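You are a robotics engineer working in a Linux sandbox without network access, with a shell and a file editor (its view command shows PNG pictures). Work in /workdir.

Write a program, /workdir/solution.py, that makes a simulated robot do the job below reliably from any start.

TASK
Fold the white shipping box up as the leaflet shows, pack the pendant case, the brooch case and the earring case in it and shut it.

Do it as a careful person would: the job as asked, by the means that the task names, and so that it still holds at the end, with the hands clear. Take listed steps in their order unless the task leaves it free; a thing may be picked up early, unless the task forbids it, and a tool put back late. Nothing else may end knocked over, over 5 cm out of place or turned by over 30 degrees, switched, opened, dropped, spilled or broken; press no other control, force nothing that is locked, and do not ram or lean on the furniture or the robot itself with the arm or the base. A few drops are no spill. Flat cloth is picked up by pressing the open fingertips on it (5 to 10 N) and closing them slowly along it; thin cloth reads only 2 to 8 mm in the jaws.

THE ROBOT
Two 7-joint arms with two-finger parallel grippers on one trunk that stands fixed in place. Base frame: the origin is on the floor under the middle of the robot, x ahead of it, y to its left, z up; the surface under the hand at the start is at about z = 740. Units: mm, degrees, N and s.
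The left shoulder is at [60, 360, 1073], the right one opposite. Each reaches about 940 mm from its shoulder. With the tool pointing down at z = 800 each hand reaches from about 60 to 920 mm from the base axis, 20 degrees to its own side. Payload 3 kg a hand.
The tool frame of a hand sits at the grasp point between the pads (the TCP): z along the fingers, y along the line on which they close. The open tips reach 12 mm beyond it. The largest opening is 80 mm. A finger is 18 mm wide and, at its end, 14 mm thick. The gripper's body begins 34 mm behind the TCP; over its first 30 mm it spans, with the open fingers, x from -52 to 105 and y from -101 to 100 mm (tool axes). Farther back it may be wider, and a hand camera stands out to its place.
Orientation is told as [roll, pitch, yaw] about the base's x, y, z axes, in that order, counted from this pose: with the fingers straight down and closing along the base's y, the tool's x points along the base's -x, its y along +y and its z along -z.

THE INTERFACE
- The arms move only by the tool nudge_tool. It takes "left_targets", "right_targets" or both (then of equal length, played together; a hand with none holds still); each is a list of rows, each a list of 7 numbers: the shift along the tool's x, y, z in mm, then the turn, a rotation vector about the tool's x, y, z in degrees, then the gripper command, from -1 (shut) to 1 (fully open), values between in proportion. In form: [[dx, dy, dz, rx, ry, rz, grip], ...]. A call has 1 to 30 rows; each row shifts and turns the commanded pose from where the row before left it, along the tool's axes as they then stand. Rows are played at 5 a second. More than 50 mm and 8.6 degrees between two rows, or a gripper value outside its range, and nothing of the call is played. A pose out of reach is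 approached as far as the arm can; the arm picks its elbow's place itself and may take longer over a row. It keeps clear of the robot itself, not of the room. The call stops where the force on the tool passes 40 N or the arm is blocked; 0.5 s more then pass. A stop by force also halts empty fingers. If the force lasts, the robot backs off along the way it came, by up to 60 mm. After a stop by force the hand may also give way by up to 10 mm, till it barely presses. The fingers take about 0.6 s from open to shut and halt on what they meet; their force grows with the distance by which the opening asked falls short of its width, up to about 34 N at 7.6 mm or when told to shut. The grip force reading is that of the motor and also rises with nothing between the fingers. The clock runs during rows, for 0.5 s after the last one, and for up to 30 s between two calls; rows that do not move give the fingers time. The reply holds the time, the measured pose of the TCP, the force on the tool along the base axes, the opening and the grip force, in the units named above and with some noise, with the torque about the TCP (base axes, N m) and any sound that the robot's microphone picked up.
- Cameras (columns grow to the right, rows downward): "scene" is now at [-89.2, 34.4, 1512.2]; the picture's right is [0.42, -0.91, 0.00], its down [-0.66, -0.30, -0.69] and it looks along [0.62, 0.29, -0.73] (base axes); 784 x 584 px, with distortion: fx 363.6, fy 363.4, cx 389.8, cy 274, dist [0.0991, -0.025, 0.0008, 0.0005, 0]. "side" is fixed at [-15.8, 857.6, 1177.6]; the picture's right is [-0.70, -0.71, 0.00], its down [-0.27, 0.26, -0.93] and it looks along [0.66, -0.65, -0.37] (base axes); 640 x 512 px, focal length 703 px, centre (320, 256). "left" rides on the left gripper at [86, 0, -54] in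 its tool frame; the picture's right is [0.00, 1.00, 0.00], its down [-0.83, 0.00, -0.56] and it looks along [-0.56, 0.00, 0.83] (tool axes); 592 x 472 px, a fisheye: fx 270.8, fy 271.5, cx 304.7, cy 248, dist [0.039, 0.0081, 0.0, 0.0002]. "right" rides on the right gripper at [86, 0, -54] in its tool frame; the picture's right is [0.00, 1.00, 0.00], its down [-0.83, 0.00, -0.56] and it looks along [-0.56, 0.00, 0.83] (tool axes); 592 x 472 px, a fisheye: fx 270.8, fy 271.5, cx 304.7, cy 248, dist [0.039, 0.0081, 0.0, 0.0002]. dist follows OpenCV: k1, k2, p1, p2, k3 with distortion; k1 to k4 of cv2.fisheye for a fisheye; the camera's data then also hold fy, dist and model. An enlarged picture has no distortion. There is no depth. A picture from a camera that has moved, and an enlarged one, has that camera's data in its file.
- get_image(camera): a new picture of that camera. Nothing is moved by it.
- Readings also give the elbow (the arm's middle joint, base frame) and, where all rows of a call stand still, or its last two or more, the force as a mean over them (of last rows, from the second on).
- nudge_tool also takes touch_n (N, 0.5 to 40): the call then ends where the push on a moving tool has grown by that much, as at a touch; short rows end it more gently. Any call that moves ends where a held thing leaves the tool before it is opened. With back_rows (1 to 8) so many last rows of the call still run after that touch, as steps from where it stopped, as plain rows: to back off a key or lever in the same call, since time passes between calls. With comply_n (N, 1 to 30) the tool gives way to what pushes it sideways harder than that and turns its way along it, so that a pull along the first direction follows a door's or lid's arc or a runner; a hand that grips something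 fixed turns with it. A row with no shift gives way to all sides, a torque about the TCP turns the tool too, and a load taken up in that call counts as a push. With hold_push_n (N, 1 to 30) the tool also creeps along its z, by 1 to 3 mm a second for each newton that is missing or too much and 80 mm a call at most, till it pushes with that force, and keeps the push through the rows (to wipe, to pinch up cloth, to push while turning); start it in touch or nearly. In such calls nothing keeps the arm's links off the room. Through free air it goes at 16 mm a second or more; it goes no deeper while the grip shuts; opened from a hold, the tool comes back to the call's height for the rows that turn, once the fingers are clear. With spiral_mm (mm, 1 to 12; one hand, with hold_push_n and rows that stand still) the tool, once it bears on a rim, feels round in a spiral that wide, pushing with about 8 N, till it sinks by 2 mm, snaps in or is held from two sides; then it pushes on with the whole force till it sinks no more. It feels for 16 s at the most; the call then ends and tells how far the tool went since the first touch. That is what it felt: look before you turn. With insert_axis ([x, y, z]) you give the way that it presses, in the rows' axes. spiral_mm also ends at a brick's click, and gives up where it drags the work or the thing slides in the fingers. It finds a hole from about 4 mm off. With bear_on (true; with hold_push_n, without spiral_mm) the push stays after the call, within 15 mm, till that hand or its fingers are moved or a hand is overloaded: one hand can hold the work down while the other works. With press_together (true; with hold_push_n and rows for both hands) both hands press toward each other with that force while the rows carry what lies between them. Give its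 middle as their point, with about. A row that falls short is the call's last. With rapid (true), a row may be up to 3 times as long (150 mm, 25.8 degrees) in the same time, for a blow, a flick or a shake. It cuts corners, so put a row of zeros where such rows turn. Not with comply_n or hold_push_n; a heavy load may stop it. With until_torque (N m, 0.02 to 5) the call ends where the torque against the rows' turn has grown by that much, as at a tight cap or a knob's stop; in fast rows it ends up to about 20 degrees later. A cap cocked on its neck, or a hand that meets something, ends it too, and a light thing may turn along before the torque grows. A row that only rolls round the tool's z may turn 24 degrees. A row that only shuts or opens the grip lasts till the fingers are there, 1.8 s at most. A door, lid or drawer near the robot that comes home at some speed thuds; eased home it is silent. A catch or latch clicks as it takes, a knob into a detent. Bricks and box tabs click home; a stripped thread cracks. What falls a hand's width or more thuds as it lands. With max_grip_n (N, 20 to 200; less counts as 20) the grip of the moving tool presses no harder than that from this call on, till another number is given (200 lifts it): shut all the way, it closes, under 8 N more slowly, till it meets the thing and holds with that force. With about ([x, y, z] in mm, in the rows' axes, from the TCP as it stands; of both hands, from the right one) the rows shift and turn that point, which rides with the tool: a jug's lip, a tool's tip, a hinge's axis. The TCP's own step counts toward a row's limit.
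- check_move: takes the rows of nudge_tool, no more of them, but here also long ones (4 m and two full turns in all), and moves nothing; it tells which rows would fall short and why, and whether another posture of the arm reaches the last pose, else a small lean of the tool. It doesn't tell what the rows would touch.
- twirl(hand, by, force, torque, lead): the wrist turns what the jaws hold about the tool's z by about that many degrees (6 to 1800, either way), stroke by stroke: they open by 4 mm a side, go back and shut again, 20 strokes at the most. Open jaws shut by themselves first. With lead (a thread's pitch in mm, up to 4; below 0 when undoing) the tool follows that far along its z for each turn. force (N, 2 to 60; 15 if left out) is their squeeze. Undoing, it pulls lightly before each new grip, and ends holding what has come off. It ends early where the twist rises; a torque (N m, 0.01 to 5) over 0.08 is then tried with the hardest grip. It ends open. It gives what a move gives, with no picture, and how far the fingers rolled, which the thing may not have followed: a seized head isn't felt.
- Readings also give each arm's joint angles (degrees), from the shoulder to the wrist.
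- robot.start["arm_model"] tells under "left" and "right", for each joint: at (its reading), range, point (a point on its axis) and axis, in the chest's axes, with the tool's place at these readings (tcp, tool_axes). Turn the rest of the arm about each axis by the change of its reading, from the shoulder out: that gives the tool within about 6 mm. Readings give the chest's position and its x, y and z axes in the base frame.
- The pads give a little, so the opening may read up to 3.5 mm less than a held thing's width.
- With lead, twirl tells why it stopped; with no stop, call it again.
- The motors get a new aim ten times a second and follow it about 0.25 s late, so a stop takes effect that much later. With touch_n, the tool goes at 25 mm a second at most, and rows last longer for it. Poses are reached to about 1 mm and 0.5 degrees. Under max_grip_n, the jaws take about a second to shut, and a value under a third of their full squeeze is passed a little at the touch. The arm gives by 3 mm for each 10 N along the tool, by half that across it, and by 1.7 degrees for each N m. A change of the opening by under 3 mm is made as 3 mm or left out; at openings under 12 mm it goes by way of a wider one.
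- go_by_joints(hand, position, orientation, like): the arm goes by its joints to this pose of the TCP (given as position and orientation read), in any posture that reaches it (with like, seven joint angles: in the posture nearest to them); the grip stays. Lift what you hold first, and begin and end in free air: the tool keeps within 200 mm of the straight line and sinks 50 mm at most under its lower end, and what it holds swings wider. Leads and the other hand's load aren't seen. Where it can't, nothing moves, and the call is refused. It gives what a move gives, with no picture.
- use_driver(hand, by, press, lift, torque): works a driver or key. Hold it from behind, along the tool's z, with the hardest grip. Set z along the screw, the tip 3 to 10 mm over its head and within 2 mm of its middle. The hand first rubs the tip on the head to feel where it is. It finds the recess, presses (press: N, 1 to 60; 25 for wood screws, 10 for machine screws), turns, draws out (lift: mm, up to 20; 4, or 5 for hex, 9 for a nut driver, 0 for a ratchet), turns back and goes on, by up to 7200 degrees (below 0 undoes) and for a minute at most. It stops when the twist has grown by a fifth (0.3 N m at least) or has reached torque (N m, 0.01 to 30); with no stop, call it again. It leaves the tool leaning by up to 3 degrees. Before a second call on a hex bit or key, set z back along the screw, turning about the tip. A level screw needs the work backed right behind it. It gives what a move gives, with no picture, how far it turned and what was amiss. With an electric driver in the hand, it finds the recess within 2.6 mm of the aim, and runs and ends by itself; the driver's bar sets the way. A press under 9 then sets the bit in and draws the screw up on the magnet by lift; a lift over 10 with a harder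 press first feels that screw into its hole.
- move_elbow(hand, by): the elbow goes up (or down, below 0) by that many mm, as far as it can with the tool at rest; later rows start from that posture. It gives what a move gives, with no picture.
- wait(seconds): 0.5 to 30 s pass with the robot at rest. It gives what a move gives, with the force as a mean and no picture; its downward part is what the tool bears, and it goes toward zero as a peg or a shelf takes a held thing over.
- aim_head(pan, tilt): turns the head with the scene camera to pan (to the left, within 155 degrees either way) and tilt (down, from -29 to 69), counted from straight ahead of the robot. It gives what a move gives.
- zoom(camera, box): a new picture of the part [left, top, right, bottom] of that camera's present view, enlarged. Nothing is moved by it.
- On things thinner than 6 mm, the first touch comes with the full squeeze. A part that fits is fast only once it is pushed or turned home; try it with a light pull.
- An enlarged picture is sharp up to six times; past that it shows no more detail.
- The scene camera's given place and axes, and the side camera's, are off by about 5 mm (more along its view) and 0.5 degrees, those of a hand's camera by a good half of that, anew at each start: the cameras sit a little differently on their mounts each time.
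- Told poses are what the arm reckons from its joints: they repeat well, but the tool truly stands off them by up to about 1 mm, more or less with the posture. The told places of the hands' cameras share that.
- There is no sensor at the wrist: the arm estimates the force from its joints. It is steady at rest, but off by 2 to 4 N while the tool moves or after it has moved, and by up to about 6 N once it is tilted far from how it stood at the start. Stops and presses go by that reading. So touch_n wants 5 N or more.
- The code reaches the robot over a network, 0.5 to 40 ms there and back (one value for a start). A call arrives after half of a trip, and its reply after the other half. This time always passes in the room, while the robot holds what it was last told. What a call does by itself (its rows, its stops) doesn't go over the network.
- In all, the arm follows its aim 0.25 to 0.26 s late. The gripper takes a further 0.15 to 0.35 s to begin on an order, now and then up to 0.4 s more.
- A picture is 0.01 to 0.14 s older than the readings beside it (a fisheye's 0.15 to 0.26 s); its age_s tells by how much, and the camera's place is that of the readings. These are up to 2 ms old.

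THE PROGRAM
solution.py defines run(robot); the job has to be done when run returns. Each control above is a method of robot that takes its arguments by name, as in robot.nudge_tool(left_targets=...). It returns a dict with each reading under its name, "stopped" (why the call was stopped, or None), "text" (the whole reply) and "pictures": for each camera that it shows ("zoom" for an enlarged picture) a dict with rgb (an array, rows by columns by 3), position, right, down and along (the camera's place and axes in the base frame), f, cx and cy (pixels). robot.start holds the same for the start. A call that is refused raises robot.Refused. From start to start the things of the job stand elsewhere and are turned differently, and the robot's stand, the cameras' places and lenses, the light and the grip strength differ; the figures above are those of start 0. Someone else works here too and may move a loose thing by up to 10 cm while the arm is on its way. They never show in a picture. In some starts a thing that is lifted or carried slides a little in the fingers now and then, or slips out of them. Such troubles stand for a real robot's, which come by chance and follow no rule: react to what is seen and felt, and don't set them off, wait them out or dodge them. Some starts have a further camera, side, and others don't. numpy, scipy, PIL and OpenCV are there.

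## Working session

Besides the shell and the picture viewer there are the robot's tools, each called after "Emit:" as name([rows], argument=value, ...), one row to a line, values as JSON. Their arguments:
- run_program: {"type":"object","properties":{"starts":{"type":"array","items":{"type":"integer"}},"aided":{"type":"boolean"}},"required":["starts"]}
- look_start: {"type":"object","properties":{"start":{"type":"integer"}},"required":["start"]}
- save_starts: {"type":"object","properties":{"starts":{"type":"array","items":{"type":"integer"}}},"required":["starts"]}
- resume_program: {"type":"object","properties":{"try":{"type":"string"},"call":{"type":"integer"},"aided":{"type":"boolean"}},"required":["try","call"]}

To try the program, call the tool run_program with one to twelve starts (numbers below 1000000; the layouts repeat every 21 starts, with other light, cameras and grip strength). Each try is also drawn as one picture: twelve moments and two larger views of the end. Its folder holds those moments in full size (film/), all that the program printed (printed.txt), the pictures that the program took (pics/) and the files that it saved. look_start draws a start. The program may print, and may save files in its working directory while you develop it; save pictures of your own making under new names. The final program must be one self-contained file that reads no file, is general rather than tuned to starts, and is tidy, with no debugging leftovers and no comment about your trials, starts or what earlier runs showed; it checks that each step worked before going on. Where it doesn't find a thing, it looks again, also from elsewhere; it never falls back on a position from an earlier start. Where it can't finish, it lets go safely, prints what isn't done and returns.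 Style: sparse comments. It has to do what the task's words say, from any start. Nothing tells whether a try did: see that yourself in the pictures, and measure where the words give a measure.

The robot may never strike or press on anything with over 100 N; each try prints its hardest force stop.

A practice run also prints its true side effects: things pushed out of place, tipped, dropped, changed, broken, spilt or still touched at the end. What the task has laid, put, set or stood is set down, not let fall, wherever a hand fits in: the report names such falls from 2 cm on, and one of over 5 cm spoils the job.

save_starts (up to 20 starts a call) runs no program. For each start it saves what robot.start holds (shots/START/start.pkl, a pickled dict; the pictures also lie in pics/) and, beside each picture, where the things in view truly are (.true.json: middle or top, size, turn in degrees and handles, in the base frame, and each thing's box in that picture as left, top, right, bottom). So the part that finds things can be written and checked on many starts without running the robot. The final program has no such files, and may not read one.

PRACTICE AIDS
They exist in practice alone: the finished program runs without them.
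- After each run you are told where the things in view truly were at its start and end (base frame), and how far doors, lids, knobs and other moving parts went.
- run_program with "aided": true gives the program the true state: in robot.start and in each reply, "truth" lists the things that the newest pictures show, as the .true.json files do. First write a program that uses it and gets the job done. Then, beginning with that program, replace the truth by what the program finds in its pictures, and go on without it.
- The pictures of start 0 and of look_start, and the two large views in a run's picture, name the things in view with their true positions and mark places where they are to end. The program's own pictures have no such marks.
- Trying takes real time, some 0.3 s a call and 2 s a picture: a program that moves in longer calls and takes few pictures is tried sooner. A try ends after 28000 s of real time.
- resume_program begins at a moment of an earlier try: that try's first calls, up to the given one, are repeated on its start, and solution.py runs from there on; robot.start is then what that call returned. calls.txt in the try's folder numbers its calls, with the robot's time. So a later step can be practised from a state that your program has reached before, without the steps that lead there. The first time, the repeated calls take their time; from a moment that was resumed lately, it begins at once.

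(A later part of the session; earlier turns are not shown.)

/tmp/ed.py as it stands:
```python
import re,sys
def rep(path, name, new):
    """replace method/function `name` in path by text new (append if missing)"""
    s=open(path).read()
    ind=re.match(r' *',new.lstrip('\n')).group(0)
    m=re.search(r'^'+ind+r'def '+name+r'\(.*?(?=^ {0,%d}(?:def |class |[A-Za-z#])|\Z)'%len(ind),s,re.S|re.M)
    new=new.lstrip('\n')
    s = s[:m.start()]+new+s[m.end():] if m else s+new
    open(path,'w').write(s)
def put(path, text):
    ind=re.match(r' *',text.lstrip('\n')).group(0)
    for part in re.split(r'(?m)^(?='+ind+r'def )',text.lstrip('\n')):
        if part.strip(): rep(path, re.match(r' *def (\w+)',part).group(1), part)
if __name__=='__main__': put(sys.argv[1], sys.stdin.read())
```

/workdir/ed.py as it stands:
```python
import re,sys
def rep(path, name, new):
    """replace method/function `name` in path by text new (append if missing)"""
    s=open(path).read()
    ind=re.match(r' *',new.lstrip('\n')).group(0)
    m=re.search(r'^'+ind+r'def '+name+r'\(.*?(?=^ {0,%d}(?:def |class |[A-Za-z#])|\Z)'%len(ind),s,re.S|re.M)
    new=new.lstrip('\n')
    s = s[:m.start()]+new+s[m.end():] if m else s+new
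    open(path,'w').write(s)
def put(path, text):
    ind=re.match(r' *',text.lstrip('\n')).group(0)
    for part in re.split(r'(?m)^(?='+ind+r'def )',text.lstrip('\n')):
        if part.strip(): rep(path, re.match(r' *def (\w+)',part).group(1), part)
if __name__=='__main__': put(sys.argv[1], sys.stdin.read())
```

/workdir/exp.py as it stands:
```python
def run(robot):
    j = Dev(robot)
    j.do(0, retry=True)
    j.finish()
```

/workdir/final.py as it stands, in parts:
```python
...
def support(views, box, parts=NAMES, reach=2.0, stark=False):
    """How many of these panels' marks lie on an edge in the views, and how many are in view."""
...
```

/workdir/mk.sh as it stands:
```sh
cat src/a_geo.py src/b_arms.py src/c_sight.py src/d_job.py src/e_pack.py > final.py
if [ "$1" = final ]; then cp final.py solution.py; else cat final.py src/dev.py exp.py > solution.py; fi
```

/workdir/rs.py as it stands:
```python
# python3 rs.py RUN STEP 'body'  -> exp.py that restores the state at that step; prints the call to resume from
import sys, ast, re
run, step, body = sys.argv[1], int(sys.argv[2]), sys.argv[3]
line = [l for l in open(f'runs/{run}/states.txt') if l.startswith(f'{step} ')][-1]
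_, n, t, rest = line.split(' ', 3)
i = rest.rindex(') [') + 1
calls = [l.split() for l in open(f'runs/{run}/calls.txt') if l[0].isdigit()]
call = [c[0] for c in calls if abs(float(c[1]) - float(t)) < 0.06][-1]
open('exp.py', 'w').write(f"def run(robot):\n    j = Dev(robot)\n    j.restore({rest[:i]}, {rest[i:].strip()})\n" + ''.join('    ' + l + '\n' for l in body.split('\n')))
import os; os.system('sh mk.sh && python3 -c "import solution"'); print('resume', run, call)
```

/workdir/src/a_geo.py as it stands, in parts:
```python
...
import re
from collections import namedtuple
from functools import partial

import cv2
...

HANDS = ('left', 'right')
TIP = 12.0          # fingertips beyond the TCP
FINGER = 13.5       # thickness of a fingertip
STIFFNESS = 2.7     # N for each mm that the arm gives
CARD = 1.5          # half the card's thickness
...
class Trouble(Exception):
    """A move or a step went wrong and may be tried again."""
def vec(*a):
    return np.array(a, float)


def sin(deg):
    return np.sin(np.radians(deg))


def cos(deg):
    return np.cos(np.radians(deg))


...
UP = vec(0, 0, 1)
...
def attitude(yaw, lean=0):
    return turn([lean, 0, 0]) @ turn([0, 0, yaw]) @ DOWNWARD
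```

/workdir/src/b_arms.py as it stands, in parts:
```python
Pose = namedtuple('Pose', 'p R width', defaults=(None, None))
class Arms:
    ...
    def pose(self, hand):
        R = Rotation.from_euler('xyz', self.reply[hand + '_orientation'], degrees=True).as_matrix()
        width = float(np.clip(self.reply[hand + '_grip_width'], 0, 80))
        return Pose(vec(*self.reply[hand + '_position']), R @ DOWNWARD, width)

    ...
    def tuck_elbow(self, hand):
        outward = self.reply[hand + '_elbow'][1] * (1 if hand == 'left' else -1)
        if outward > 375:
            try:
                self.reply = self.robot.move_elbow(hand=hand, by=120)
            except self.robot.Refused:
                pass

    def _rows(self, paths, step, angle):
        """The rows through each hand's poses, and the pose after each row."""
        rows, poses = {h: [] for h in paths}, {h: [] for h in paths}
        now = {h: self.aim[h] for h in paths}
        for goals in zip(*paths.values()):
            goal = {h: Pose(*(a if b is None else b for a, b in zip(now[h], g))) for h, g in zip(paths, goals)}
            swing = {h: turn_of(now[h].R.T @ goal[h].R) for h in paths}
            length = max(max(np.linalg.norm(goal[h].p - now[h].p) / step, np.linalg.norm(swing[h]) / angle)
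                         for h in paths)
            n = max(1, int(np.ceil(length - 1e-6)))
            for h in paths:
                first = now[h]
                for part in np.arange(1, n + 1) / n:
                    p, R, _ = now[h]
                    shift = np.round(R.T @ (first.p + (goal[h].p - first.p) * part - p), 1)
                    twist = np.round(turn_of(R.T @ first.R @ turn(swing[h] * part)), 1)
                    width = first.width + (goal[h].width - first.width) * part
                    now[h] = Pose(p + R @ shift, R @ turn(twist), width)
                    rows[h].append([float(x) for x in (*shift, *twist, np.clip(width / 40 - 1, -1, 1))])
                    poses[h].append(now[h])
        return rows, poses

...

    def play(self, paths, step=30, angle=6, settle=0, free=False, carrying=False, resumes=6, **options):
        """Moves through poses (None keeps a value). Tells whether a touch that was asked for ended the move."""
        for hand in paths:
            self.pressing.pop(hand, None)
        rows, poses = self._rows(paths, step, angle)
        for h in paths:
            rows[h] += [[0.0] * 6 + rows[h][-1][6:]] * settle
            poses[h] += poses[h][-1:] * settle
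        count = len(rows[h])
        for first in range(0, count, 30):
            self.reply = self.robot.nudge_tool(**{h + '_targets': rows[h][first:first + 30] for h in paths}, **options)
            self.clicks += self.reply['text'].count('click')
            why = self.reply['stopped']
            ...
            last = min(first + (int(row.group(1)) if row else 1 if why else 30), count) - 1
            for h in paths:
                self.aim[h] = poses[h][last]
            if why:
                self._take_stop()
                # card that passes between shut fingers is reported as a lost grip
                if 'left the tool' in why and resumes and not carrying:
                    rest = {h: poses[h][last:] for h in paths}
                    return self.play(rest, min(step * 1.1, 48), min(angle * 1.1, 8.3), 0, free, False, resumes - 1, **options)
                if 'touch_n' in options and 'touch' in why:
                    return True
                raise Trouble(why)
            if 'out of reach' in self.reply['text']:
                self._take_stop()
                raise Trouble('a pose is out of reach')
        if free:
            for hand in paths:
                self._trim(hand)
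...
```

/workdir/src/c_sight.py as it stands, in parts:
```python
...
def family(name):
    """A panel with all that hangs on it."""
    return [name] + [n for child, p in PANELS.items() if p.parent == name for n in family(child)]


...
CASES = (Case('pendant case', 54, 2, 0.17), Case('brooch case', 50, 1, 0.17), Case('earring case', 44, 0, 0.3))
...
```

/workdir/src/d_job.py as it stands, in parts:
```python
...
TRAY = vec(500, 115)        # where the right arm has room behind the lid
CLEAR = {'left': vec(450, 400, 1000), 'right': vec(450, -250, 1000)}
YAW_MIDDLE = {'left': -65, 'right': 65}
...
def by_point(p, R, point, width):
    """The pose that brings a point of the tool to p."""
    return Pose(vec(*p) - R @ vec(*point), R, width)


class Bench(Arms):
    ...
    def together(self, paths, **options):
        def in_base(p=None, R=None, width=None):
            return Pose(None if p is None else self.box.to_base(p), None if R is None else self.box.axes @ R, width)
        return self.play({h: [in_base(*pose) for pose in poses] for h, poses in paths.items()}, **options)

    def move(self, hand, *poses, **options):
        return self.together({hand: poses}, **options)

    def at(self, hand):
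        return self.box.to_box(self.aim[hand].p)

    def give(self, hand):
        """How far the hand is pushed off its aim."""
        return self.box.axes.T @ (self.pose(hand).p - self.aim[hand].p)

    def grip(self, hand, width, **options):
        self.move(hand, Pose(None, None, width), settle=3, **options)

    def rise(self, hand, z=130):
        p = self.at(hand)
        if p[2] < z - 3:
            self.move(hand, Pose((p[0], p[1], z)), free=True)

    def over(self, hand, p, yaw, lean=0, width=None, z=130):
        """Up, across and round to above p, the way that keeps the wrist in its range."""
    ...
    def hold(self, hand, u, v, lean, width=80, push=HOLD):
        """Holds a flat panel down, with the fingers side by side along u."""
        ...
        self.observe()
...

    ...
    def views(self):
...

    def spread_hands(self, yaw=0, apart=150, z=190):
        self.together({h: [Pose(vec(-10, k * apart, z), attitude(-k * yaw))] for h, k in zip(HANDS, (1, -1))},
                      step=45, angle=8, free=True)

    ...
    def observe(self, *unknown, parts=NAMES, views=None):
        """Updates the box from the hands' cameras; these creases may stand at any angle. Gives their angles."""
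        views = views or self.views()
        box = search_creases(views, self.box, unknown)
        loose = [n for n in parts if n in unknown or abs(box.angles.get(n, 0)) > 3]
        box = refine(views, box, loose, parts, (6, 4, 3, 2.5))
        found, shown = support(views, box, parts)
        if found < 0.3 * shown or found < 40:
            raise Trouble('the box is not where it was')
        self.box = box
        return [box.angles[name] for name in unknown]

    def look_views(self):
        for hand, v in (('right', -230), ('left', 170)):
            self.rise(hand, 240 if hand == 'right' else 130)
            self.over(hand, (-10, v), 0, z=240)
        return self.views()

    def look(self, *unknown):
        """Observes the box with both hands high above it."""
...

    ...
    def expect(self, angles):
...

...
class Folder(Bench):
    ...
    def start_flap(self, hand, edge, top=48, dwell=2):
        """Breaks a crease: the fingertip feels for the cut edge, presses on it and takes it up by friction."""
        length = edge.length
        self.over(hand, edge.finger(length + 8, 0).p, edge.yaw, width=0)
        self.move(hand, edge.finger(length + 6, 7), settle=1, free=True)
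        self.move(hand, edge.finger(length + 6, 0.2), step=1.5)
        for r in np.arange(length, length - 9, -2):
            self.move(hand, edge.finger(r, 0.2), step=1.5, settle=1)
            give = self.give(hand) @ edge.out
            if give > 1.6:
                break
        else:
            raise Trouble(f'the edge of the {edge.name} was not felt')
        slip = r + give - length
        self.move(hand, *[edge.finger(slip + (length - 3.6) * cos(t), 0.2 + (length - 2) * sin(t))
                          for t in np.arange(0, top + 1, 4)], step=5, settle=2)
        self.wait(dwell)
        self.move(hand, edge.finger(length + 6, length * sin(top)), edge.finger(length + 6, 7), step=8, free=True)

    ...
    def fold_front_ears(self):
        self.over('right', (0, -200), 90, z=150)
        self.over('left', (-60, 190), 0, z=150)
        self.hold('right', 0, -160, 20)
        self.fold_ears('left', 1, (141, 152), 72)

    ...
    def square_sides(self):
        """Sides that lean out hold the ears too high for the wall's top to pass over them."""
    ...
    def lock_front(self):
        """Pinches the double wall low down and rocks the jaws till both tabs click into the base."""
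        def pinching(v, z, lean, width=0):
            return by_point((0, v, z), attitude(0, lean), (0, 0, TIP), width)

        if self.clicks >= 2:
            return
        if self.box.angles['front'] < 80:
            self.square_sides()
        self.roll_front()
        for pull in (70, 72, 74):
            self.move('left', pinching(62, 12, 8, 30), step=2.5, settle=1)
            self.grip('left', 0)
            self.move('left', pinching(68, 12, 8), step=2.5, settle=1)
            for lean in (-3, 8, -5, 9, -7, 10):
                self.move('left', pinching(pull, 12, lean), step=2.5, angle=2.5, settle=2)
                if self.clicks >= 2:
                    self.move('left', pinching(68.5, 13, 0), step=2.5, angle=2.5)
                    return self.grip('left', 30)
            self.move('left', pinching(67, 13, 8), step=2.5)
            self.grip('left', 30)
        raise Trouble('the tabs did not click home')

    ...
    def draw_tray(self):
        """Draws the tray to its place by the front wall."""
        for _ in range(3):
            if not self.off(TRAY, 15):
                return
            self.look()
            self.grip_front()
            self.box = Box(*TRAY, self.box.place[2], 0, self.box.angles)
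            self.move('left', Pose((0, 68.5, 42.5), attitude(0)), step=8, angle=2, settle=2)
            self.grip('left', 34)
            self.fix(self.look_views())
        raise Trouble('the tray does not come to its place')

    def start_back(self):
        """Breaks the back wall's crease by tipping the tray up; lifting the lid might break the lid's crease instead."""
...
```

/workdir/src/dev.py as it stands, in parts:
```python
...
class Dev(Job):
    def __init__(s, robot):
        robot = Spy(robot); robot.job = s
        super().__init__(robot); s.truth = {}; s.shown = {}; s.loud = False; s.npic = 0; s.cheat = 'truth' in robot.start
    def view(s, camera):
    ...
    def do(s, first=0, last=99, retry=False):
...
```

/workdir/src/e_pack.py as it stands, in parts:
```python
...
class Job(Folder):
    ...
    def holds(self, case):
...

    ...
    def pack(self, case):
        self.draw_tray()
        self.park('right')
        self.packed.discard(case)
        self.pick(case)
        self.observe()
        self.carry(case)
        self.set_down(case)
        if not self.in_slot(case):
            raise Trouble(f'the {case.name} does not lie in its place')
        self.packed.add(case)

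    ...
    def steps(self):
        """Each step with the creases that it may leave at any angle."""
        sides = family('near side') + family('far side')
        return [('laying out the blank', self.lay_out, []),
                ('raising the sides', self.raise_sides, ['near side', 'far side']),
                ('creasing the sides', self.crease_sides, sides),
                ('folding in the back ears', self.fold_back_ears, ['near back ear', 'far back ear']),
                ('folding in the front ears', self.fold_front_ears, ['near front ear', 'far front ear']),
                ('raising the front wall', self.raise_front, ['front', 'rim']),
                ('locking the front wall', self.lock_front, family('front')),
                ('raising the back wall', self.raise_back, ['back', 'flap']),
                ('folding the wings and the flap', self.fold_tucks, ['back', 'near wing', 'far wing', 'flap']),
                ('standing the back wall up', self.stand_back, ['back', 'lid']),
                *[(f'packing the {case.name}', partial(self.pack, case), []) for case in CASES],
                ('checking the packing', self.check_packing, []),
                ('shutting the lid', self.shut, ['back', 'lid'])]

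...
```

```bash
cd /workdir; cp -r src old/src_079 && python3 - <<'E'
import re
def sub(path, a, b, n=1):
    s=open(path).read(); assert s.count(a)>=1, (path,a); 
    if n==1: assert s.count(a)==1, (path,a,s.count(a))
    open(path,'w').write(s.replace(a,b))
sub('src/a_geo.py','from collections import namedtuple\n','from collections import namedtuple\nfrom contextlib import suppress\n')
sub('src/a_geo.py',"HANDS = ('left', 'right')\n","HANDS = ('left', 'right')\nSIDE = {'left': 1, 'right': -1}\n")
B='src/b_arms.py'
sub(B,"def _rows(self, paths, step, angle):","def _rows(self, paths, step, angle, jaws):")
sub(B,"""            length = max(max(np.linalg.norm(goal[h].p - now[h].p) / step, np.linalg.norm(swing[h]) / angle)
                         for h in paths)
""","""            length = max(max(np.linalg.norm(goal[h].p - now[h].p) / step, np.linalg.norm(swing[h]) / angle,
                             abs(goal[h].width - now[h].width) // jaws) for h in paths)
""")
sub(B,"def play(self, paths, step=30, angle=6, settle=0,","def play(self, paths, step=30, angle=6, jaws=80, settle=0,")
sub(B,"self._rows(paths, step, angle)","self._rows(paths, step, angle, jaws)")
sub(B,"return self.play(rest, min(step * 1.1, 48), min(angle * 1.1, 8.3), 0, free, False, resumes - 1, **options)",
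 "return self.play(rest, min(step * 1.1, 48), min(angle * 1.1, 8.3), free=free, resumes=resumes - 1, **options)")
sub(B,"'touch' in why","'was asked' in why")
sub(B,"""        outward = self.reply[hand + '_elbow'][1] * (1 if hand == 'left' else -1)
        if outward > 375:
            try:
                self.reply = self.robot.move_elbow(hand=hand, by=120)
            except self.robot.Refused:
                pass
""","""        \"\"\"Keeps the right elbow off the wall.\"\"\"
        if hand == 'right' and self.reply['right_elbow'][1] < -370:
            with suppress(self.robot.Refused):
                self.reply = self.robot.move_elbow(hand=hand, by=120)
""")
D='src/d_job.py'
sub(D,"'right': vec(450, -250, 1000)","'right': vec(450, -200, 1000)")
sub(D,"""        found, shown = support(views, box, parts)
        if found < 0.3 * shown or found < 40:""","""        found, shown = support(views, box, parts, 3, stark=True)
        if found < max(0.45 * shown, 30):""")
sub(D,"np.arange(0, top + 1, 4)], step=5, settle=2)","np.arange(0, top + 1, 3)], step=5, settle=2)")
sub(D,"self.over('right', (0, -200), 90, z=150)","self.over('right', (0, -160), 90, z=150)")
sub(D,"""        self.together({h: [Pose(vec(-10, k * apart, z), attitude(-k * yaw))] for h, k in zip(HANDS, (1, -1))},""","""        self.together({h: [Pose(vec(-10, k * apart, z), attitude(-k * yaw))] for h, k in SIDE.items()},""")
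E
python3 ed.py src/d_job.py <<'E'
    def roll_front(self):
        """Rolls the wall over the ears with one finger's back, then swings its inner half down between the jaws."""
        def corner(p, width, tilt=0, outer=False):
            return by_point(p, attitude(0, -tilt), (0, -width / 2 - FINGER * outer, TIP), width)

        def way(t):
            return vec(0, cos(t), sin(t))

        def on_inner(wall, bend, r, share):
            return (vec(0, 72, CARD) + 48 * way(wall) + 6 * way(wall + bend * share) + r * way(wall + bend)
                    + CARD * way(wall + bend - 90))

        def on_wall(p, width=80):
            return by_point(p, attitude(0, -30), (0, width / 2, TIP), width)

        def tucking(bend):
            p = vec(0, 65 - 38 * sin(bend) + CARD * cos(bend), 48 + 38 * cos(bend) + CARD * sin(bend))
            tilt = np.interp(bend, (105, 155), (15, -8))
            return corner(p, (75 - p[1]) / cos(tilt), tilt)

        self.over('left', (0, 170), 0, width=60, z=150)
        self.hold('right', 0, -98, 20)
        self.observe()
        bent = self.box.angles['rim'] + self.box.angles['inner']
        if self.box.angles['front'] < 80 and bent < 70:
            least = min(bent + 12, 82)
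            path = [corner(on_inner(a, max(b, least), 33, 0.9), 60, outer=True)
                    for a, b in ((52, 45), (65, 45), (78, 46), (88, 50), (90, 60))]
            path += [corner(on_inner(90, max(b, least), 38, 1), width, tilt, True)
                     for b, width, tilt in ((66, 56, 4), (74, 50, 8), (82, 47, 12))]
            self.move('left', *[corner((0, 128, z), 60, outer=True) for z in (95, 78)], settle=1, free=True)
        else:
            path = [on_wall(vec(0, 72, CARD) + 36 * way(t) + CARD * way(t - 90)) for t in (45, 60, 75, 90)]
            path = [on_wall((0, 118, 23)), *path, on_wall((0, 74, 37.5), 47)]
            self.move('left', on_wall((0, 118, 90)), on_wall((0, 118, 60)), settle=1, free=True)
        self.move('left', *path, corner((0, 29, 50), 47, 15), step=5, jaws=6)
        self.move('left', *[tucking(b) for b in (100, 110, 120, 130, 140, 150, 156)], step=2.5)

    def lock_front(self):
        """Pinches the double wall low down and rocks the jaws till both tabs click into the base."""
        def pinching(v, z, lean, width=0):
            return by_point((0, v, z), attitude(0, lean), (0, 0, TIP), width)

        def rock(pull, force):
            self.move('left', pinching(62, 12, 8, 30), step=2.5, settle=1, max_grip_n=force)
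            self.move('left', pinching(67, 12, 8, 12), pinching(68, 12, 8), step=2.5, jaws=3.1, settle=4)
            for lean in (-3, 8, -5, 9, -7, 10):
                if self.clicks < 2:
                    self.move('left', pinching(pull, 12, lean), step=2.5, angle=2.5, settle=2)
            self.move('left', pinching(68.5, 13, 0), step=2.5, angle=2.5)
            self.move('left', pinching(68.5, 13, 0, 0), settle=1)
            self.grip('left', 30)

        if self.box.angles['front'] < 80:
            self.clicks = 0
            self.square_sides()
        if self.clicks < 2:
            self.roll_front()
            for pull, force in ((70, 20), (72, 30), (74, 40)):
                if self.clicks < 2:
                    rock(pull, force)
            self.expect({'front': 90, 'rim': 83, 'inner': 96})
            if self.look('front')[0] < 80 or self.clicks < 2:
                raise Trouble('the tabs did not click home')
        self.expect({'rim': 83, 'inner': 96})

    def grip_front(self):
        self.move('left', Pose((0, 68.5, 90), attitude(0), 34), free=True)
        self.move('left', Pose((0, 68.5, 45)), step=10, settle=1, max_grip_n=20)
        self.move('left', Pose(None, None, 0), jaws=3.1, settle=4)
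        if not 6 < self.pose('left').width < 14:
            raise Trouble('the front wall is not in the jaws')

E
grep -n "42" src/d_job.py | grep -v "\-42"; python3 tj.py 078_start23 078_start29 078_start39 2>&1 | head -30; cat tj.py; grep -n "lock_front" runs/078_start{23,24,29,39}/log.txt | cut -c1-230
```

```text
446:            self.move('left', Pose((0, 68.5, 42.5), attitude(0)), step=8, angle=2, settle=2)
454:            return Pose(vec(0, -72, CARD) + turn([t, 0, 0]) @ vec(0, 140.5, 42), attitude(0, t / 4))
078_start23 right elbow [(253.2, -415.9, 'over:3'), (935.3, -406.0, 'over:6'), (936.1, -406.0, 'tuck_elbow:move_elbow'), (722.2, -405.0, 'over:13')]
  left elbow [(935.3, 400.2, 'over:6'), (936.1, 400.2, 'tuck_elbow:move_elbow')]
078_start29 right elbow [(257.2, -420.0, 'over:3'), (939.5, -411.0, 'over:6'), (940.4, -411.0, 'tuck_elbow:move_elbow'), (740.8, -385.9, 'swing_back:5')]
  left elbow [(936.7, 419.0, 'over:4'), (295.6, 407.0, 'over:8')]
078_start39 right elbow [(306.2, -420.0, 'over:3'), (984.4, -412.0, 'over:6'), (985.2, -411.0, 'tuck_elbow:move_elbow'), (783.3, -381.0, 'swing_back:5')]
  left elbow [(981.7, 400.9, 'over:4'), (982.5, 400.9, 'tuck_elbow:move_elbow')]
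import sys,re,ast,numpy as np
for run in sys.argv[1:]:
    rows=[]
    for l in open(f'runs/{run}/joints.txt'):
        n,t=l.split()[:2]; a=[ast.literal_eval(x) for x in re.findall(r'\[.*?\]',l)]
        rows.append((float(t),a))
    log={l.split()[1]:l.split()[2] for l in open(f'runs/{run}/log.txt')}
    w=sorted(rows,key=lambda r:r[1][3][1])[:4]; print(run,'right elbow',[(r[0],r[1][3][1],log.get(f'{r[0]:.1f}')) for r in w])
    w=sorted(rows,key=lambda r:-r[1][1][1])[:2]; print('  left elbow',[(r[0],r[1][1][1],log.get(f'{r[0]:.1f}')) for r in w])
runs/078_start23/log.txt:199:264 447.6 lock_front:3 L[-0.1 60.5 24 ]F[-1 -3 4]w30.9g1 r[0.8 -98.5 16.6]F[-9 -4 26]w79.7g0 
runs/078_start23/log.txt:201:266 450.4 lock_front:4 L[0.6 67.3 24.8]F[0 1 6]w11.1g20 r[1.4 -98.5 16.6]F[-8 -4 25]w79.7g0 
runs/078_start23/log.txt:202:267 452.3 lock_front:7 L[0.6 68.8 24.4]F[1 -9 4]w9.5g20 r[1.6 -97.1 16.5]F[-6 0 25]w79.7g0 
runs/078_start23/log.txt:203:268 454.2 lock_front:7 L[0.6 68.4 24.9]F[-2 -3 4]w10.9g20 r[1.7 -97 16.5]F[-6 0 25]w79.7g0 heard: click, click
runs/078_start23/log.txt:204:269 455.5 lock_front:4 L[0.6 69 24.3]F[3 -2 2]w9.4g20 r[1.7 -97 16.5]F[-6 -0 25]w79.7g0 
runs/078_start24/log.txt:203:270 466.5 lock_front:3 L[0.6 58.5 25 ]F[-2 -2 3]w31.0g1 r[0.2 -97.6 16.6]F[-7 -2 25]w79.6g0 
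runs/078_start24/log.txt:205:272 469.6 lock_front:4 L[1.2 65.5 25.9]F[0 3 6]w10.4g43 r[1 -99 16.7]F[-5 -5 24]w80.0g0 
runs/078_start24/log.txt:206:273 471.6 lock_front:7 L[0.8 66.8 25.6]F[1 -6 5]w9.1g44 r[1.6 -98.1 16.9]F[-4 -2 24]w80.0g1 
runs/078_start24/log.txt:207:274 473.5 lock_front:7 L[0.7 66.7 26.9]F[-1 1 6]w10.1g43 r[1.7 -97.7 16.9]F[-3 -1 23]w79.8g1 
runs/078_start24/log.txt:208:275 475.6 lock_front:8 L[0.5 67.8 25.4]F[0 -9 5]w9.7g43 r[1.7 -97.4 16.9]F[-3 -0 22]w79.8g1 
runs/078_start24/log.txt:209:276 477.8 lock_front:8 L[0.7 67.4 26.6]F[-1 3 7]w10.4g43 r[1.8 -97.3 16.9]F[-3 -0 22]w79.8g1 heard: click, click
runs/078_start24/log.txt:210:277 479.1 lock_front:4 L[0.8 68 24.7]F[2 -1 3]w9.3g43 r[1.8 -97.3 16.9]F[-3 -1 22]w79.8g1 
runs/078_start29/log.txt:197:262 453.8 lock_front:3 L[0.8 60.6 25.4]F[-1 2 4]w29.8g2 r[0.1 -98 16.6]F[-6 -3 24]w79.8g0 
runs/078_start29/log.txt:199:264 457.7 lock_front:4 L[1.2 68 26.3]F[-1 9 7]w10.7g30 r[1.1 -99.6 16.6]F[-4 -7 24]w79.8g0 
runs/078_start29/log.txt:200:265 459.6 lock_front:7 L[1.2 68.7 25.7]F[2 -4 4]w9.4g26 r[1.2 -99.2 16.6]F[-4 -6 24]w79.8g0 
runs/078_start29/log.txt:201:266 461.5 lock_front:7 L[1.2 68.4 26.1]F[-1 2 3]w10.3g29 r[1.2 -99.1 16.6]F[-3 -6 23]w79.8g0 heard: click, click
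runs/078_start29/log.txt:202:267 462.8 lock_front:4 L[0.9 69.2 24.9]F[5 1 -1]w9.4g25 r[1.2 -99 16.6]F[-4 -6 25]w79.8g0 
runs/078_start39/log.txt:225:298 499.5 lock_front:3 L[0.3 60.4 25.5]F[-1 4 4]w26.4g18 r[0.7 -97.9 17 ]F[-6 -4 26]w79.7g0 
runs/078_start39/log.txt:227:300 502.2 lock_front:4 L[0.8 67.3 26 ]F[-0 6 5]w10.8g28 r[1.3 -99 17.1]F[-5 -6 26]w79.7g0 
runs/078_start39/log.txt:228:301 504.1 lock_front:7 L[0.3 68 25.4]F[0 -6 3]w9.4g28 r[1.5 -98.5 17.1]F[-4 -5 26]w79.7g0 
runs/078_start39/log.txt:229:302 506.0 lock_front:7 L[0.6 67.6 26.5]F[1 1 3]w10.3g28 r[1.7 -98.6 17.1]F[-4 -5 26]w79.7g0 heard: click, click
runs/078_start39/log.txt:230:303 507.3 lock_front:4 L[0.5 68.2 24.9]F[3 -1 -4]w9.4g28 r[1.7 -98.6 17.1]F[-4 -5 25]w79.7g0 
```

```bash
cd /workdir; cat > sub.py <<'E'
def sub(path, a, b, n=1):
    s=open(path).read(); assert s.count(a)>=1, (path,a)
    if n==1: assert s.count(a)==1, (path,a,s.count(a))
    open(path,'w').write(s.replace(a,b))
A,B,C,D,P=['src/'+x for x in ('a_geo.py','b_arms.py','c_sight.py','d_job.py','e_pack.py')]
E
python3 - <<'E'
from sub import *
sub(D,"            self.move('left', pinching(68.5, 13, 0, 0), settle=1)\n","")
sub(D,"def rock(pull, force):","def rock(pull):")
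sub(D,"max_grip_n=force","max_grip_n=20")
sub(D,"""            for pull, force in ((70, 20), (72, 30), (74, 40)):
                if self.clicks < 2:
                    rock(pull, force)""","""            for pull in (70, 72, 74):
                if self.clicks < 2:
                    rock(pull)""")
sub(D,"Pose((0, 68.5, 42.5), attitude(0))","Pose((0, 68.5, 45.5), attitude(0))")
sub(D,"vec(0, 140.5, 42)","vec(0, 140.5, 45)")
sub(D,"""        self.grip('left', 34)
        self.rise('left')
""","""        self.grip('left', 34)
        if self.look('front', 'back')[0] < 80:
            raise Trouble('the front wall has come loose')
""")
sub(D,"""        self.draw_tray()
        self.start_back()
""","""        self.lock_front()
        self.draw_tray()
        self.start_back()
""")
sub(P,"self.raise_back, ['back', 'flap'])","self.raise_back, family('front') + ['back', 'flap'])")
E
python3 ed.py src/e_pack.py <<'E'
    def back_off(self):
        """Takes the working hand out along its fingers, then the holding one straight up."""
        if any(self.holds(case) for case in CASES):
            self.release()
        for hand in sorted(HANDS, key=lambda h: h in self.pressing):
            _, R, width = self.pose(hand)
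            holding = hand in self.pressing
            with suppress(Trouble):
                if self.aim[hand].width < width - 3:
                    self.grip(hand, min(width + 24, 80))
                if self.at(hand)[2] < 220:
                    self.play({hand: [Pose(self.aim[hand].p + (14 * UP if holding else -40 * R[:, 2]))]}, step=5)
                    self.rise(hand)
        for hand, k in SIDE.items():
            u, v, z = self.at(hand)
            if z < 120:
                self.move(hand, Pose((u, v + 60 * k, 130)), step=10, free=True)

    def release(self):
        """Lowers a held case till it stands, and lets it go."""
        with suppress(Trouble):
            while self.give('left')[2] < 0.9 and self.at('left')[2] > 10:
                self.move('left', Pose(self.at('left') - 2 * UP), step=2, settle=1, carrying=True)
        self.grip('left', self.pose('left').width + 14)
        self.rise('left', 100)

    def finish(self):
        for part in (self.back_off, self.clear_hands):
            try:
                part()
            except (Trouble, self.robot.Refused) as trouble:
                print(f'getting clear: {trouble}')


E
python3 ed.py src/d_job.py <<'E'
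    def look_views(self):
        self.clear_hands()
        return self.views()

E
python3 - <<'E'
from sub import *
sub(D,"    def look_views(self):","""    def clear_hands(self):
        for hand, v in (('right', -230), ('left', 170)):
            self.rise(hand, 240 if hand == 'right' else 130)
            self.over(hand, (-10, v), 0, z=240)

    def look_views(self):""")
E
tail -22 src/e_pack.py; sed -n 190,204p runs/078_start26/log.txt | cut -c1-200; grep -n "^6 \|^7 " runs/078_start{24,26,32}/states.txt | cut -c1-80
```

```text
    def check_packing(self):
        self.over('left', (25, 0), 0, width=80)
        for case in CASES:
            if not self.in_slot(case):
                self.pack(case)

    def finish(self):
        for part in (self.back_off, self.clear_hands):
            try:
                part()
            except (Trouble, self.robot.Refused) as trouble:
                print(f'getting clear: {trouble}')


def run(robot):
    job = Job(robot)
    steps = job.steps()
    while steps and job.attempt(*steps[0]):
        steps.pop(0)
    job.finish()
    print('Not done: ' + ', '.join(step[0] for step in steps) if steps else 'The box is folded, packed and shut.')
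253 442.9 rise:2 L[163.9 -15.7 109.6]F[0 0 -2]w0.0g32 r[1 -159.4 17.2]F[-3 -1 24]w79.9g0 
254 443.7 rise:1 L[163.4 -15.1 129.8]F[2 -2 -2]w0.0g32 r[1 -159.4 17.2]F[-4 0 25]w79.9g0 
255 446.6 over:12 L[0.1 170 149.8]F[3 -2 -3]w59.8g0 r[1 -159.4 17.1]F[-4 -1 24]w79.9g0 
256 448.1 rise:5 l[0.8 169.2 149.6]F[2 -1 -2]w59.8g0 R[-0.2 -160.9 130.1]F[4 -0 -2]w79.9g0 
257 449.1 over:2 l[0.6 169.2 149.6]F[1 -1 -3]w59.8g0 R[0.3 -97.6 129.8]F[3 -1 -1]w79.9g0 
258 450.1 wait:wait l[0.7 169.4 149.7]F[1 -1 -3]w59.8g0 r[0.3 -97.8 129.9]F[3 -1 -0]w79.9g0 
261 451.9 bear_down:5 l[-0.4 169.8 149.8]F[0 -1 -3]w59.8g0 R[-0.1 -98.7 22.7]F[3 -1 2]w79.9g0 
262 454.0 bear_down:8 l[-0.8 170 150.2]F[0 -1 -3]w59.8g0 R[0 -98 17.1]F[-4 -3 26]w79.9g0 
263 455.1 wait:wait l[-0.8 170 150.2]F[0 -1 -3]w59.8g0 r[0 -98 17.1]F[-4 -3 26]w79.9g0 
266 456.6 roll_front:4 L[0.5 171.1 90.7]F[-0 -0 -0]w59.8g0 r[0 -98.1 17.2]F[-4 -3 26]w79.9g0 
267 463.0 roll_front:29 L[-0.1 54.3 57.8]F[1 2 1]w46.3g0 r[0.1 -98.1 17.1]F[-4 -3 26]w79.9g0 
268 466.7 roll_front:16 L[0.9 59.9 31.9]F[1 4 7]w27.8g5 r[0.1 -98.1 17.2]F[-4 -2 25]w79.9g0 
269 468.4 lock_front:3 L[-0.1 59.3 25.5]F[3 2 2]w29.0g3 r[0.2 -98.1 17.2]F[-4 -3 26]w79.9g0 
270 469.6 grip:4 L[0.6 65.4 28.4]F[2 -0 1]w9.8g44 r[0.9 -98.7 17.6]F[1 -1 3]w79.8g0 stopped in row 2 (right hand): the force on the tool passed its limit at 47 
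271 471.1 _take_stop:5 l[0.7 65.3 28.9]F[2 0 1]w9.8g44 R[1 -98.7 17.2]F[-1 -2 24]w79.9g0 
runs/078_start24/states.txt:7:6 230 400.5 ([505.56, 41.94, 740.59, 0.35], {'fron
runs/078_start24/states.txt:8:7 278 480.9 ([505.63, 41.65, 740.59, 0.56], {'fron
runs/078_start26/states.txt:7:6 229 403.0 ([502.55, 40.91, 740.26, 0.62], {'fron
runs/078_start32/states.txt:7:6 222 383.0 ([503.87, 41.29, 740.6, 2.91], {'front
```

```bash
cd /workdir; python3 rs.py 078_start26 6 "j.aim['left'] = j.aim['left']._replace(width=0); j.pressing = {'right': j.aim['right']}; j.expect({'front': 88, 'rim': 80, 'inner': 90})
j.recover(family('front'))
j.do(6, 7, retry=True)"; grep " 471.1" runs/078_start26/calls.txt | cut -c1-80; cat exp.py | cut -c1-200
```

```text
resume 078_start26 228
271 471.1 s nudge_tool
def run(robot):
    j = Dev(robot)
    j.restore(([502.55, 40.91, 740.26, 0.62], {'front': 51.7, 'rim': 25.7, 'inner': 3.4, 'back': 0.0, 'lid': 0.0, 'flap': 0.0, 'near side': 82.0, 'near wing': 0.0, 'near front ear': 82.4, 'near back e
    j.aim['left'] = j.aim['left']._replace(width=0); j.pressing = {'right': j.aim['right']}; j.expect({'front': 88, 'rim': 80, 'inner': 90})
    j.recover(family('front'))
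    j.do(6, 7, retry=True)
```

Emit:
resume_program(try="078_start26", call=271, aided=true)

```text
start 26: the program ran to its end; ended at 720 s after 152 calls; force stops 1, the hardest at 47 N; side effects: order box roll is still touched; picture: runs/079_start26/film.png
truly, at the start (base frame, mm): white shipping box middle [670.0, 120.0, 741.0], turned -180.0 degrees; pendant case middle [596.0, 363.0, 756.0], turned -15.0 degrees; white shipping box inside top [670.0, 118.0, 743.0], turned -180.0 degrees; brooch case middle [610.0, 447.0, 756.0], turned -9.0 degrees; earring case middle [623.0, 529.0, 756.0], turned -4.0 degrees; white shipping box lid middle [670.0, -66.0, 741.0], turned to 0.0 degrees (shut 90.0, open 0.0); white shipping box back wall middle [670.0, 24.0, 741.0], turned to -0.0 degrees (shut 90.0, open 0.0); white shipping box right lid wing middle [560.0, -69.0, 741.0], turned to 0.0 degrees (shut 90.0, open 0.0); white shipping box right back ear middle [550.0, 25.0, 741.0], turned to 0.0 degrees (shut 90.0, open 0.0); white shipping box lid flap middle [670.0, -152.0, 741.0], turned to 0.0 degrees (shut 90.0, open 0.0); white shipping box left lid wing middle [780.0, -69.0, 741.0], turned to 0.0 degrees (shut 90.0, open 0.0); white shipping box left back ear middle [790.0, 25.0, 741.0], turned to 0.0 degrees (shut 90.0, open 0.0); white shipping box right side middle [549.0, 120.0, 741.0], turned to 0.0 degrees (shut 90.0, open 0.0); white shipping box left side middle [791.0, 120.0, 741.0], turned to 0.0 degrees (shut 90.0, open 0.0); box leaflet middle [930.0, 60.0, 873.0], turned -90.0 degrees; white shipping box front wall middle [670.0, 216.0, 741.0], turned to -0.0 degrees (shut 90.0, open 0.0)
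truly, at the end (base frame, mm): white shipping box middle [501.0, 115.0, 742.0], turned 180.0 degrees; pendant case middle [596.0, 363.0, 756.0], turned -15.0 degrees; white shipping box inside top [501.0, 113.0, 743.0], turned 180.0 degrees; brooch case middle [610.0, 447.0, 756.0], turned -9.0 degrees; earring case middle [623.0, 529.0, 756.0], turned -4.0 degrees; white shipping box wall top middle [502.0, 184.0, 790.0], turned to 79.0 degrees (shut 90.0, open 0.0); white shipping box inner wall middle [502.0, 180.0, 767.0], turned to 100.0 degrees (shut 90.0, open 0.0); white shipping box front wall middle [502.0, 187.0, 766.0], turned to 89.5 degrees (shut 90.0, open 0.0); white shipping box right front ear middle [434.0, 184.0, 766.0], turned to 89.6 degrees (shut 90.0, open 0.0); white shipping box left front ear middle [569.0, 183.0, 766.0], turned to 89.6 degrees (shut 90.0, open 0.0); white shipping box lid flap middle [501.0, -104.0, 873.0], turned to 35.8 degrees (shut 90.0, open 0.0); white shipping box right side middle [404.0, 115.0, 766.0], turned to 88.8 degrees (shut 90.0, open 0.0); white shipping box left side middle [598.0, 115.0, 766.0], turned to 88.8 degrees (shut 90.0, open 0.0); white shipping box left back ear middle [571.0, 48.0, 766.0], turned to 93.5 degrees (shut 90.0, open 0.0); white shipping box right back ear middle [431.0, 48.0, 766.0], turned to 91.9 degrees (shut 90.0, open 0.0); white shipping box right lid wing middle [391.0, -49.0, 814.0], turned to 0.1 degrees (shut 90.0, open 0.0)
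truly, parts that move: white shipping box lid turns from 90 (shut) to 0 (open) degrees: 0 at the start, 0 to 11.1 on the way, 0.4 at the end; white shipping box back wall turns from 90 (shut) to 0 (open) degrees: -0 at the start, -1.1 to 38 on the way, 38 at the end; white shipping box right lid wing turns from 90 (shut) to 0 (open) degrees: 0 at the start, 0 to 0.1 on the way, 0.1 at the end; white shipping box right back ear turns from 90 (shut) to 0 (open) degrees: 0 at the start, -21.3 to 157.3 on the way, 91.9 at the end; white shipping box lid flap turns from 90 (shut) to 0 (open) degrees: 0 at the start, 0 to 66.5 on the way, 35.8 at the end; white shipping box left lid wing turns from 90 (shut) to 0 (open) degrees: 0 at the start, 0 to 0.3 on the way, 0.3 at the end; white shipping box left back ear turns from 90 (shut) to 0 (open) degrees: 0 at the start, -28.9 to 159.1 on the way, 93.5 at the end; white shipping box right side turns from 90 (shut) to 0 (open) degrees: 0 at the start, 0 to 145.3 on the way, 88.8 at the end
```

```bash
cd /workdir; cat runs/079_start26/printed.txt runs/079_start26/out.txt; grep "roll_front\|lock_front\|rock\|grip_front\|start_back\|draw_tray\|back_off" runs/079_start26/log.txt | cut -c1-170
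```

```text
  486 o2 [503.8  37.9   0.4] e[-0.2 -0.1  0.4] 442/652 s0.89/394 fr=58/52 ri=73/55 in=34/61 nfe=80/85
== 6 locking the front wall t=485.9
  494 o4 [504.6  38.3   0.5] e[0.6 0.3 0.5] 343/519 s0.85/324 in=39/61
  499 o6 [505.   38.5   0.5] e[-0.   0.5  0.5] 224/327 s0.86/138H
  535 o8 [505.6  38.3   0.4] e[-0.4  0.3  0.4] 386/553 s0.86/296 ri=66/54 in=48/61
  540 o10 [505.7  37.7   0.4] e[-0.3 -0.3  0.4] 221/360 s0.88/132H
  582 o12 [505.9  36.6   0.7] e[-0.1 -1.4  0.7] 519/769 s0.89/496 fr=89/90 ri=89/79 nfe=85/90 ffe=83/90
== 7 raising the back wall t=582.2
  585 o14 [505.6  36.8   0.7] e[-0.4 -1.2  0.7] 518/775 s0.89/500
  604 o16 [500.  114.    0.1] e[-1.  -1.   0.1] 519/776 s0.90/500
  610 o18 [501.  114.5   0.2] e[ 0.  -0.5  0.2] 317/542 s0.76/271
  615 o20 [500.2 114.4   0.2] e[-0.8 -0.6  0.2] 200/354 s0.85/134H ri=85/79 in=106/100
  642 o22 [499.5 113.7   0.2] e[-0.5 -1.3  0.2] 465/686 s0.92/417 fr=89/90 ba=3/3
  648 o24 [498.8 114.3   0.2] e[-1.2 -0.7  0.2] 229/345 s0.89/227
  653 o26 [498.  114.3   0.3] e[-2.  -0.7  0.3] 172/204 s0.92/193H
  680 o28 [498.9 114.2   0.1] e[-2.1 -0.8  0.1] 155/191 s0.90/187H fl=35/36
  694 o30 [499.8 114.8   0.2] e[-1.2 -0.2  0.2] 399/537 s0.93/341
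  720 o32 [501.2 115.   -0. ] e[ 0.2  0.  -0. ] 370/552 s0.92/294H ba=38 li=0
2 475.5 back_off:8 L[1.2 61.3 66.8]F[2 0 -4]w33.5g1 r[1.7 -98.4 17.2]F[-2 -2 24]w79.9g0 
4 477.8 back_off:3 l[2.2 59.6 127.8]F[0 0 -3]w33.4g0 R[0.4 -98.7 20.3]F[4 1 -3]w79.9g0 
47 542.2 roll_front:9 L[-0.5 89.6 90.8]F[1 -1 -2]w80.0g0 r[-0.1 -97.4 17.1]F[-3 -1 24]w79.8g0 
48 548.4 roll_front:26 L[0.5 55.4 55.5]F[2 3 -1]w47.3g2 r[0.3 -97.7 17.1]F[-2 -2 25]w79.8g0 
49 551.8 roll_front:15 L[0.1 55.5 34.9]F[1 -0 -1]w37.0g0 r[0.3 -97.8 17.6]F[4 -1 2]w79.9g0 stopped in row 11 (left hand): the held thing left the tool; the commanded 
51 555.4 roll_front:5 L[0.3 60.5 28.6]F[-1 -3 -2]w27.4g1 r[0.2 -97.5 16.9]F[-3 -3 26]w79.9g0 
52 556.5 rock:3 L[0 60.2 24.8]F[0 -2 -2]w30.5g0 r[0.2 -97.5 16.9]F[-3 -3 26]w79.9g0 
53 560.3 rock:12 L[0.2 66.7 25 ]F[2 1 -1]w10.6g20 r[0.4 -97.4 16.9]F[-3 -3 26]w79.9g0 
54 562.2 rock:7 L[-1 68.6 22.2]F[3 -9 -2]w9.4g26 r[0.9 -96.6 17.1]F[-2 0 26]w79.9g0 
55 564.7 rock:7 L[-0.5 68.1 24.9]F[-1 -2 -1]w10.4g23 r[1 -96.5 17.1]F[-2 0 28]w79.9g0 
56 566.8 rock:8 L[-0.7 68.9 22.2]F[3 -7 -1]w10.1g22 r[1.1 -96.3 17.1]F[-1 1 28]w79.9g0 
57 569.5 rock:8 L[-0.5 68.2 26 ]F[-0 -3 2]w10.6g22 r[1.1 -96.2 17.1]F[-1 1 28]w79.9g0 heard: click, click
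58 570.8 rock:4 L[-0.4 68.5 24.4]F[3 -7 -6]w9.4g18 r[1.1 -96.2 17.1]F[-1 0 28]w79.9g0 
72 588.2 grip_front:7 L[-0.3 69 90 ]F[0 -1 -2]w33.4g0 r[-9.6 -229.8 240.3]F[2 0 3]w79.9g0 
73 589.9 grip_front:6 L[0.3 68.9 45.5]F[1 -2 -2]w33.4g0 r[-9.6 -229.8 240.3]F[2 0 3]w79.9g0 
74 593.6 grip_front:14 L[0.2 68.9 45.5]F[1 -2 -2]w9.2g19 r[-9.6 -229.8 240.3]F[2 0 3]w79.9g0 
75 596.6 draw_tray:12 L[-0.3 68.6 45.7]F[0 -3 -2]w9.2g19 r[-1.3 -308 240.3]F[2 0 3]w79.9g0 
93 616.0 grip_front:2 L[-0.5 68.8 90.6]F[1 -0 -2]w34.2g0 r[1.3 -93.5 17.3]F[-5 -5 28]w80.0g1 
94 617.7 grip_front:6 L[-0.2 68.3 45.4]F[2 -1 -1]w34.2g0 r[1.3 -93.5 17.3]F[-4 -4 27]w80.0g0 
95 621.2 grip_front:14 L[-0.1 68.9 45.4]F[3 -1 -2]w9.2g20 r[1.3 -93.4 17.3]F[-4 -4 27]w80.0g0 
96 626.3 start_back:20 L[0 46.9 91.1]F[1 6 -4]w11.9g23 r[1.4 -93.4 17.3]F[-4 -4 27]w80.0g0 
98 631.6 start_back:11 L[0.1 68.7 47.2]F[1 2 1]w9.4g17 r[1.4 -93.4 17.3]F[-4 -4 27]w80.0g0 
```

```bash
cd /workdir; sed -i "s/s.cheat = 'truth' in robot.start/s.cheat = False/" src/dev.py; cat > exp.py <<'E'
def run(robot):
    j = Dev(robot)
    j.do(0, retry=True)
    j.finish()
E
sh mk.sh; python3 -c "import solution"
```

```text
(no output)
```

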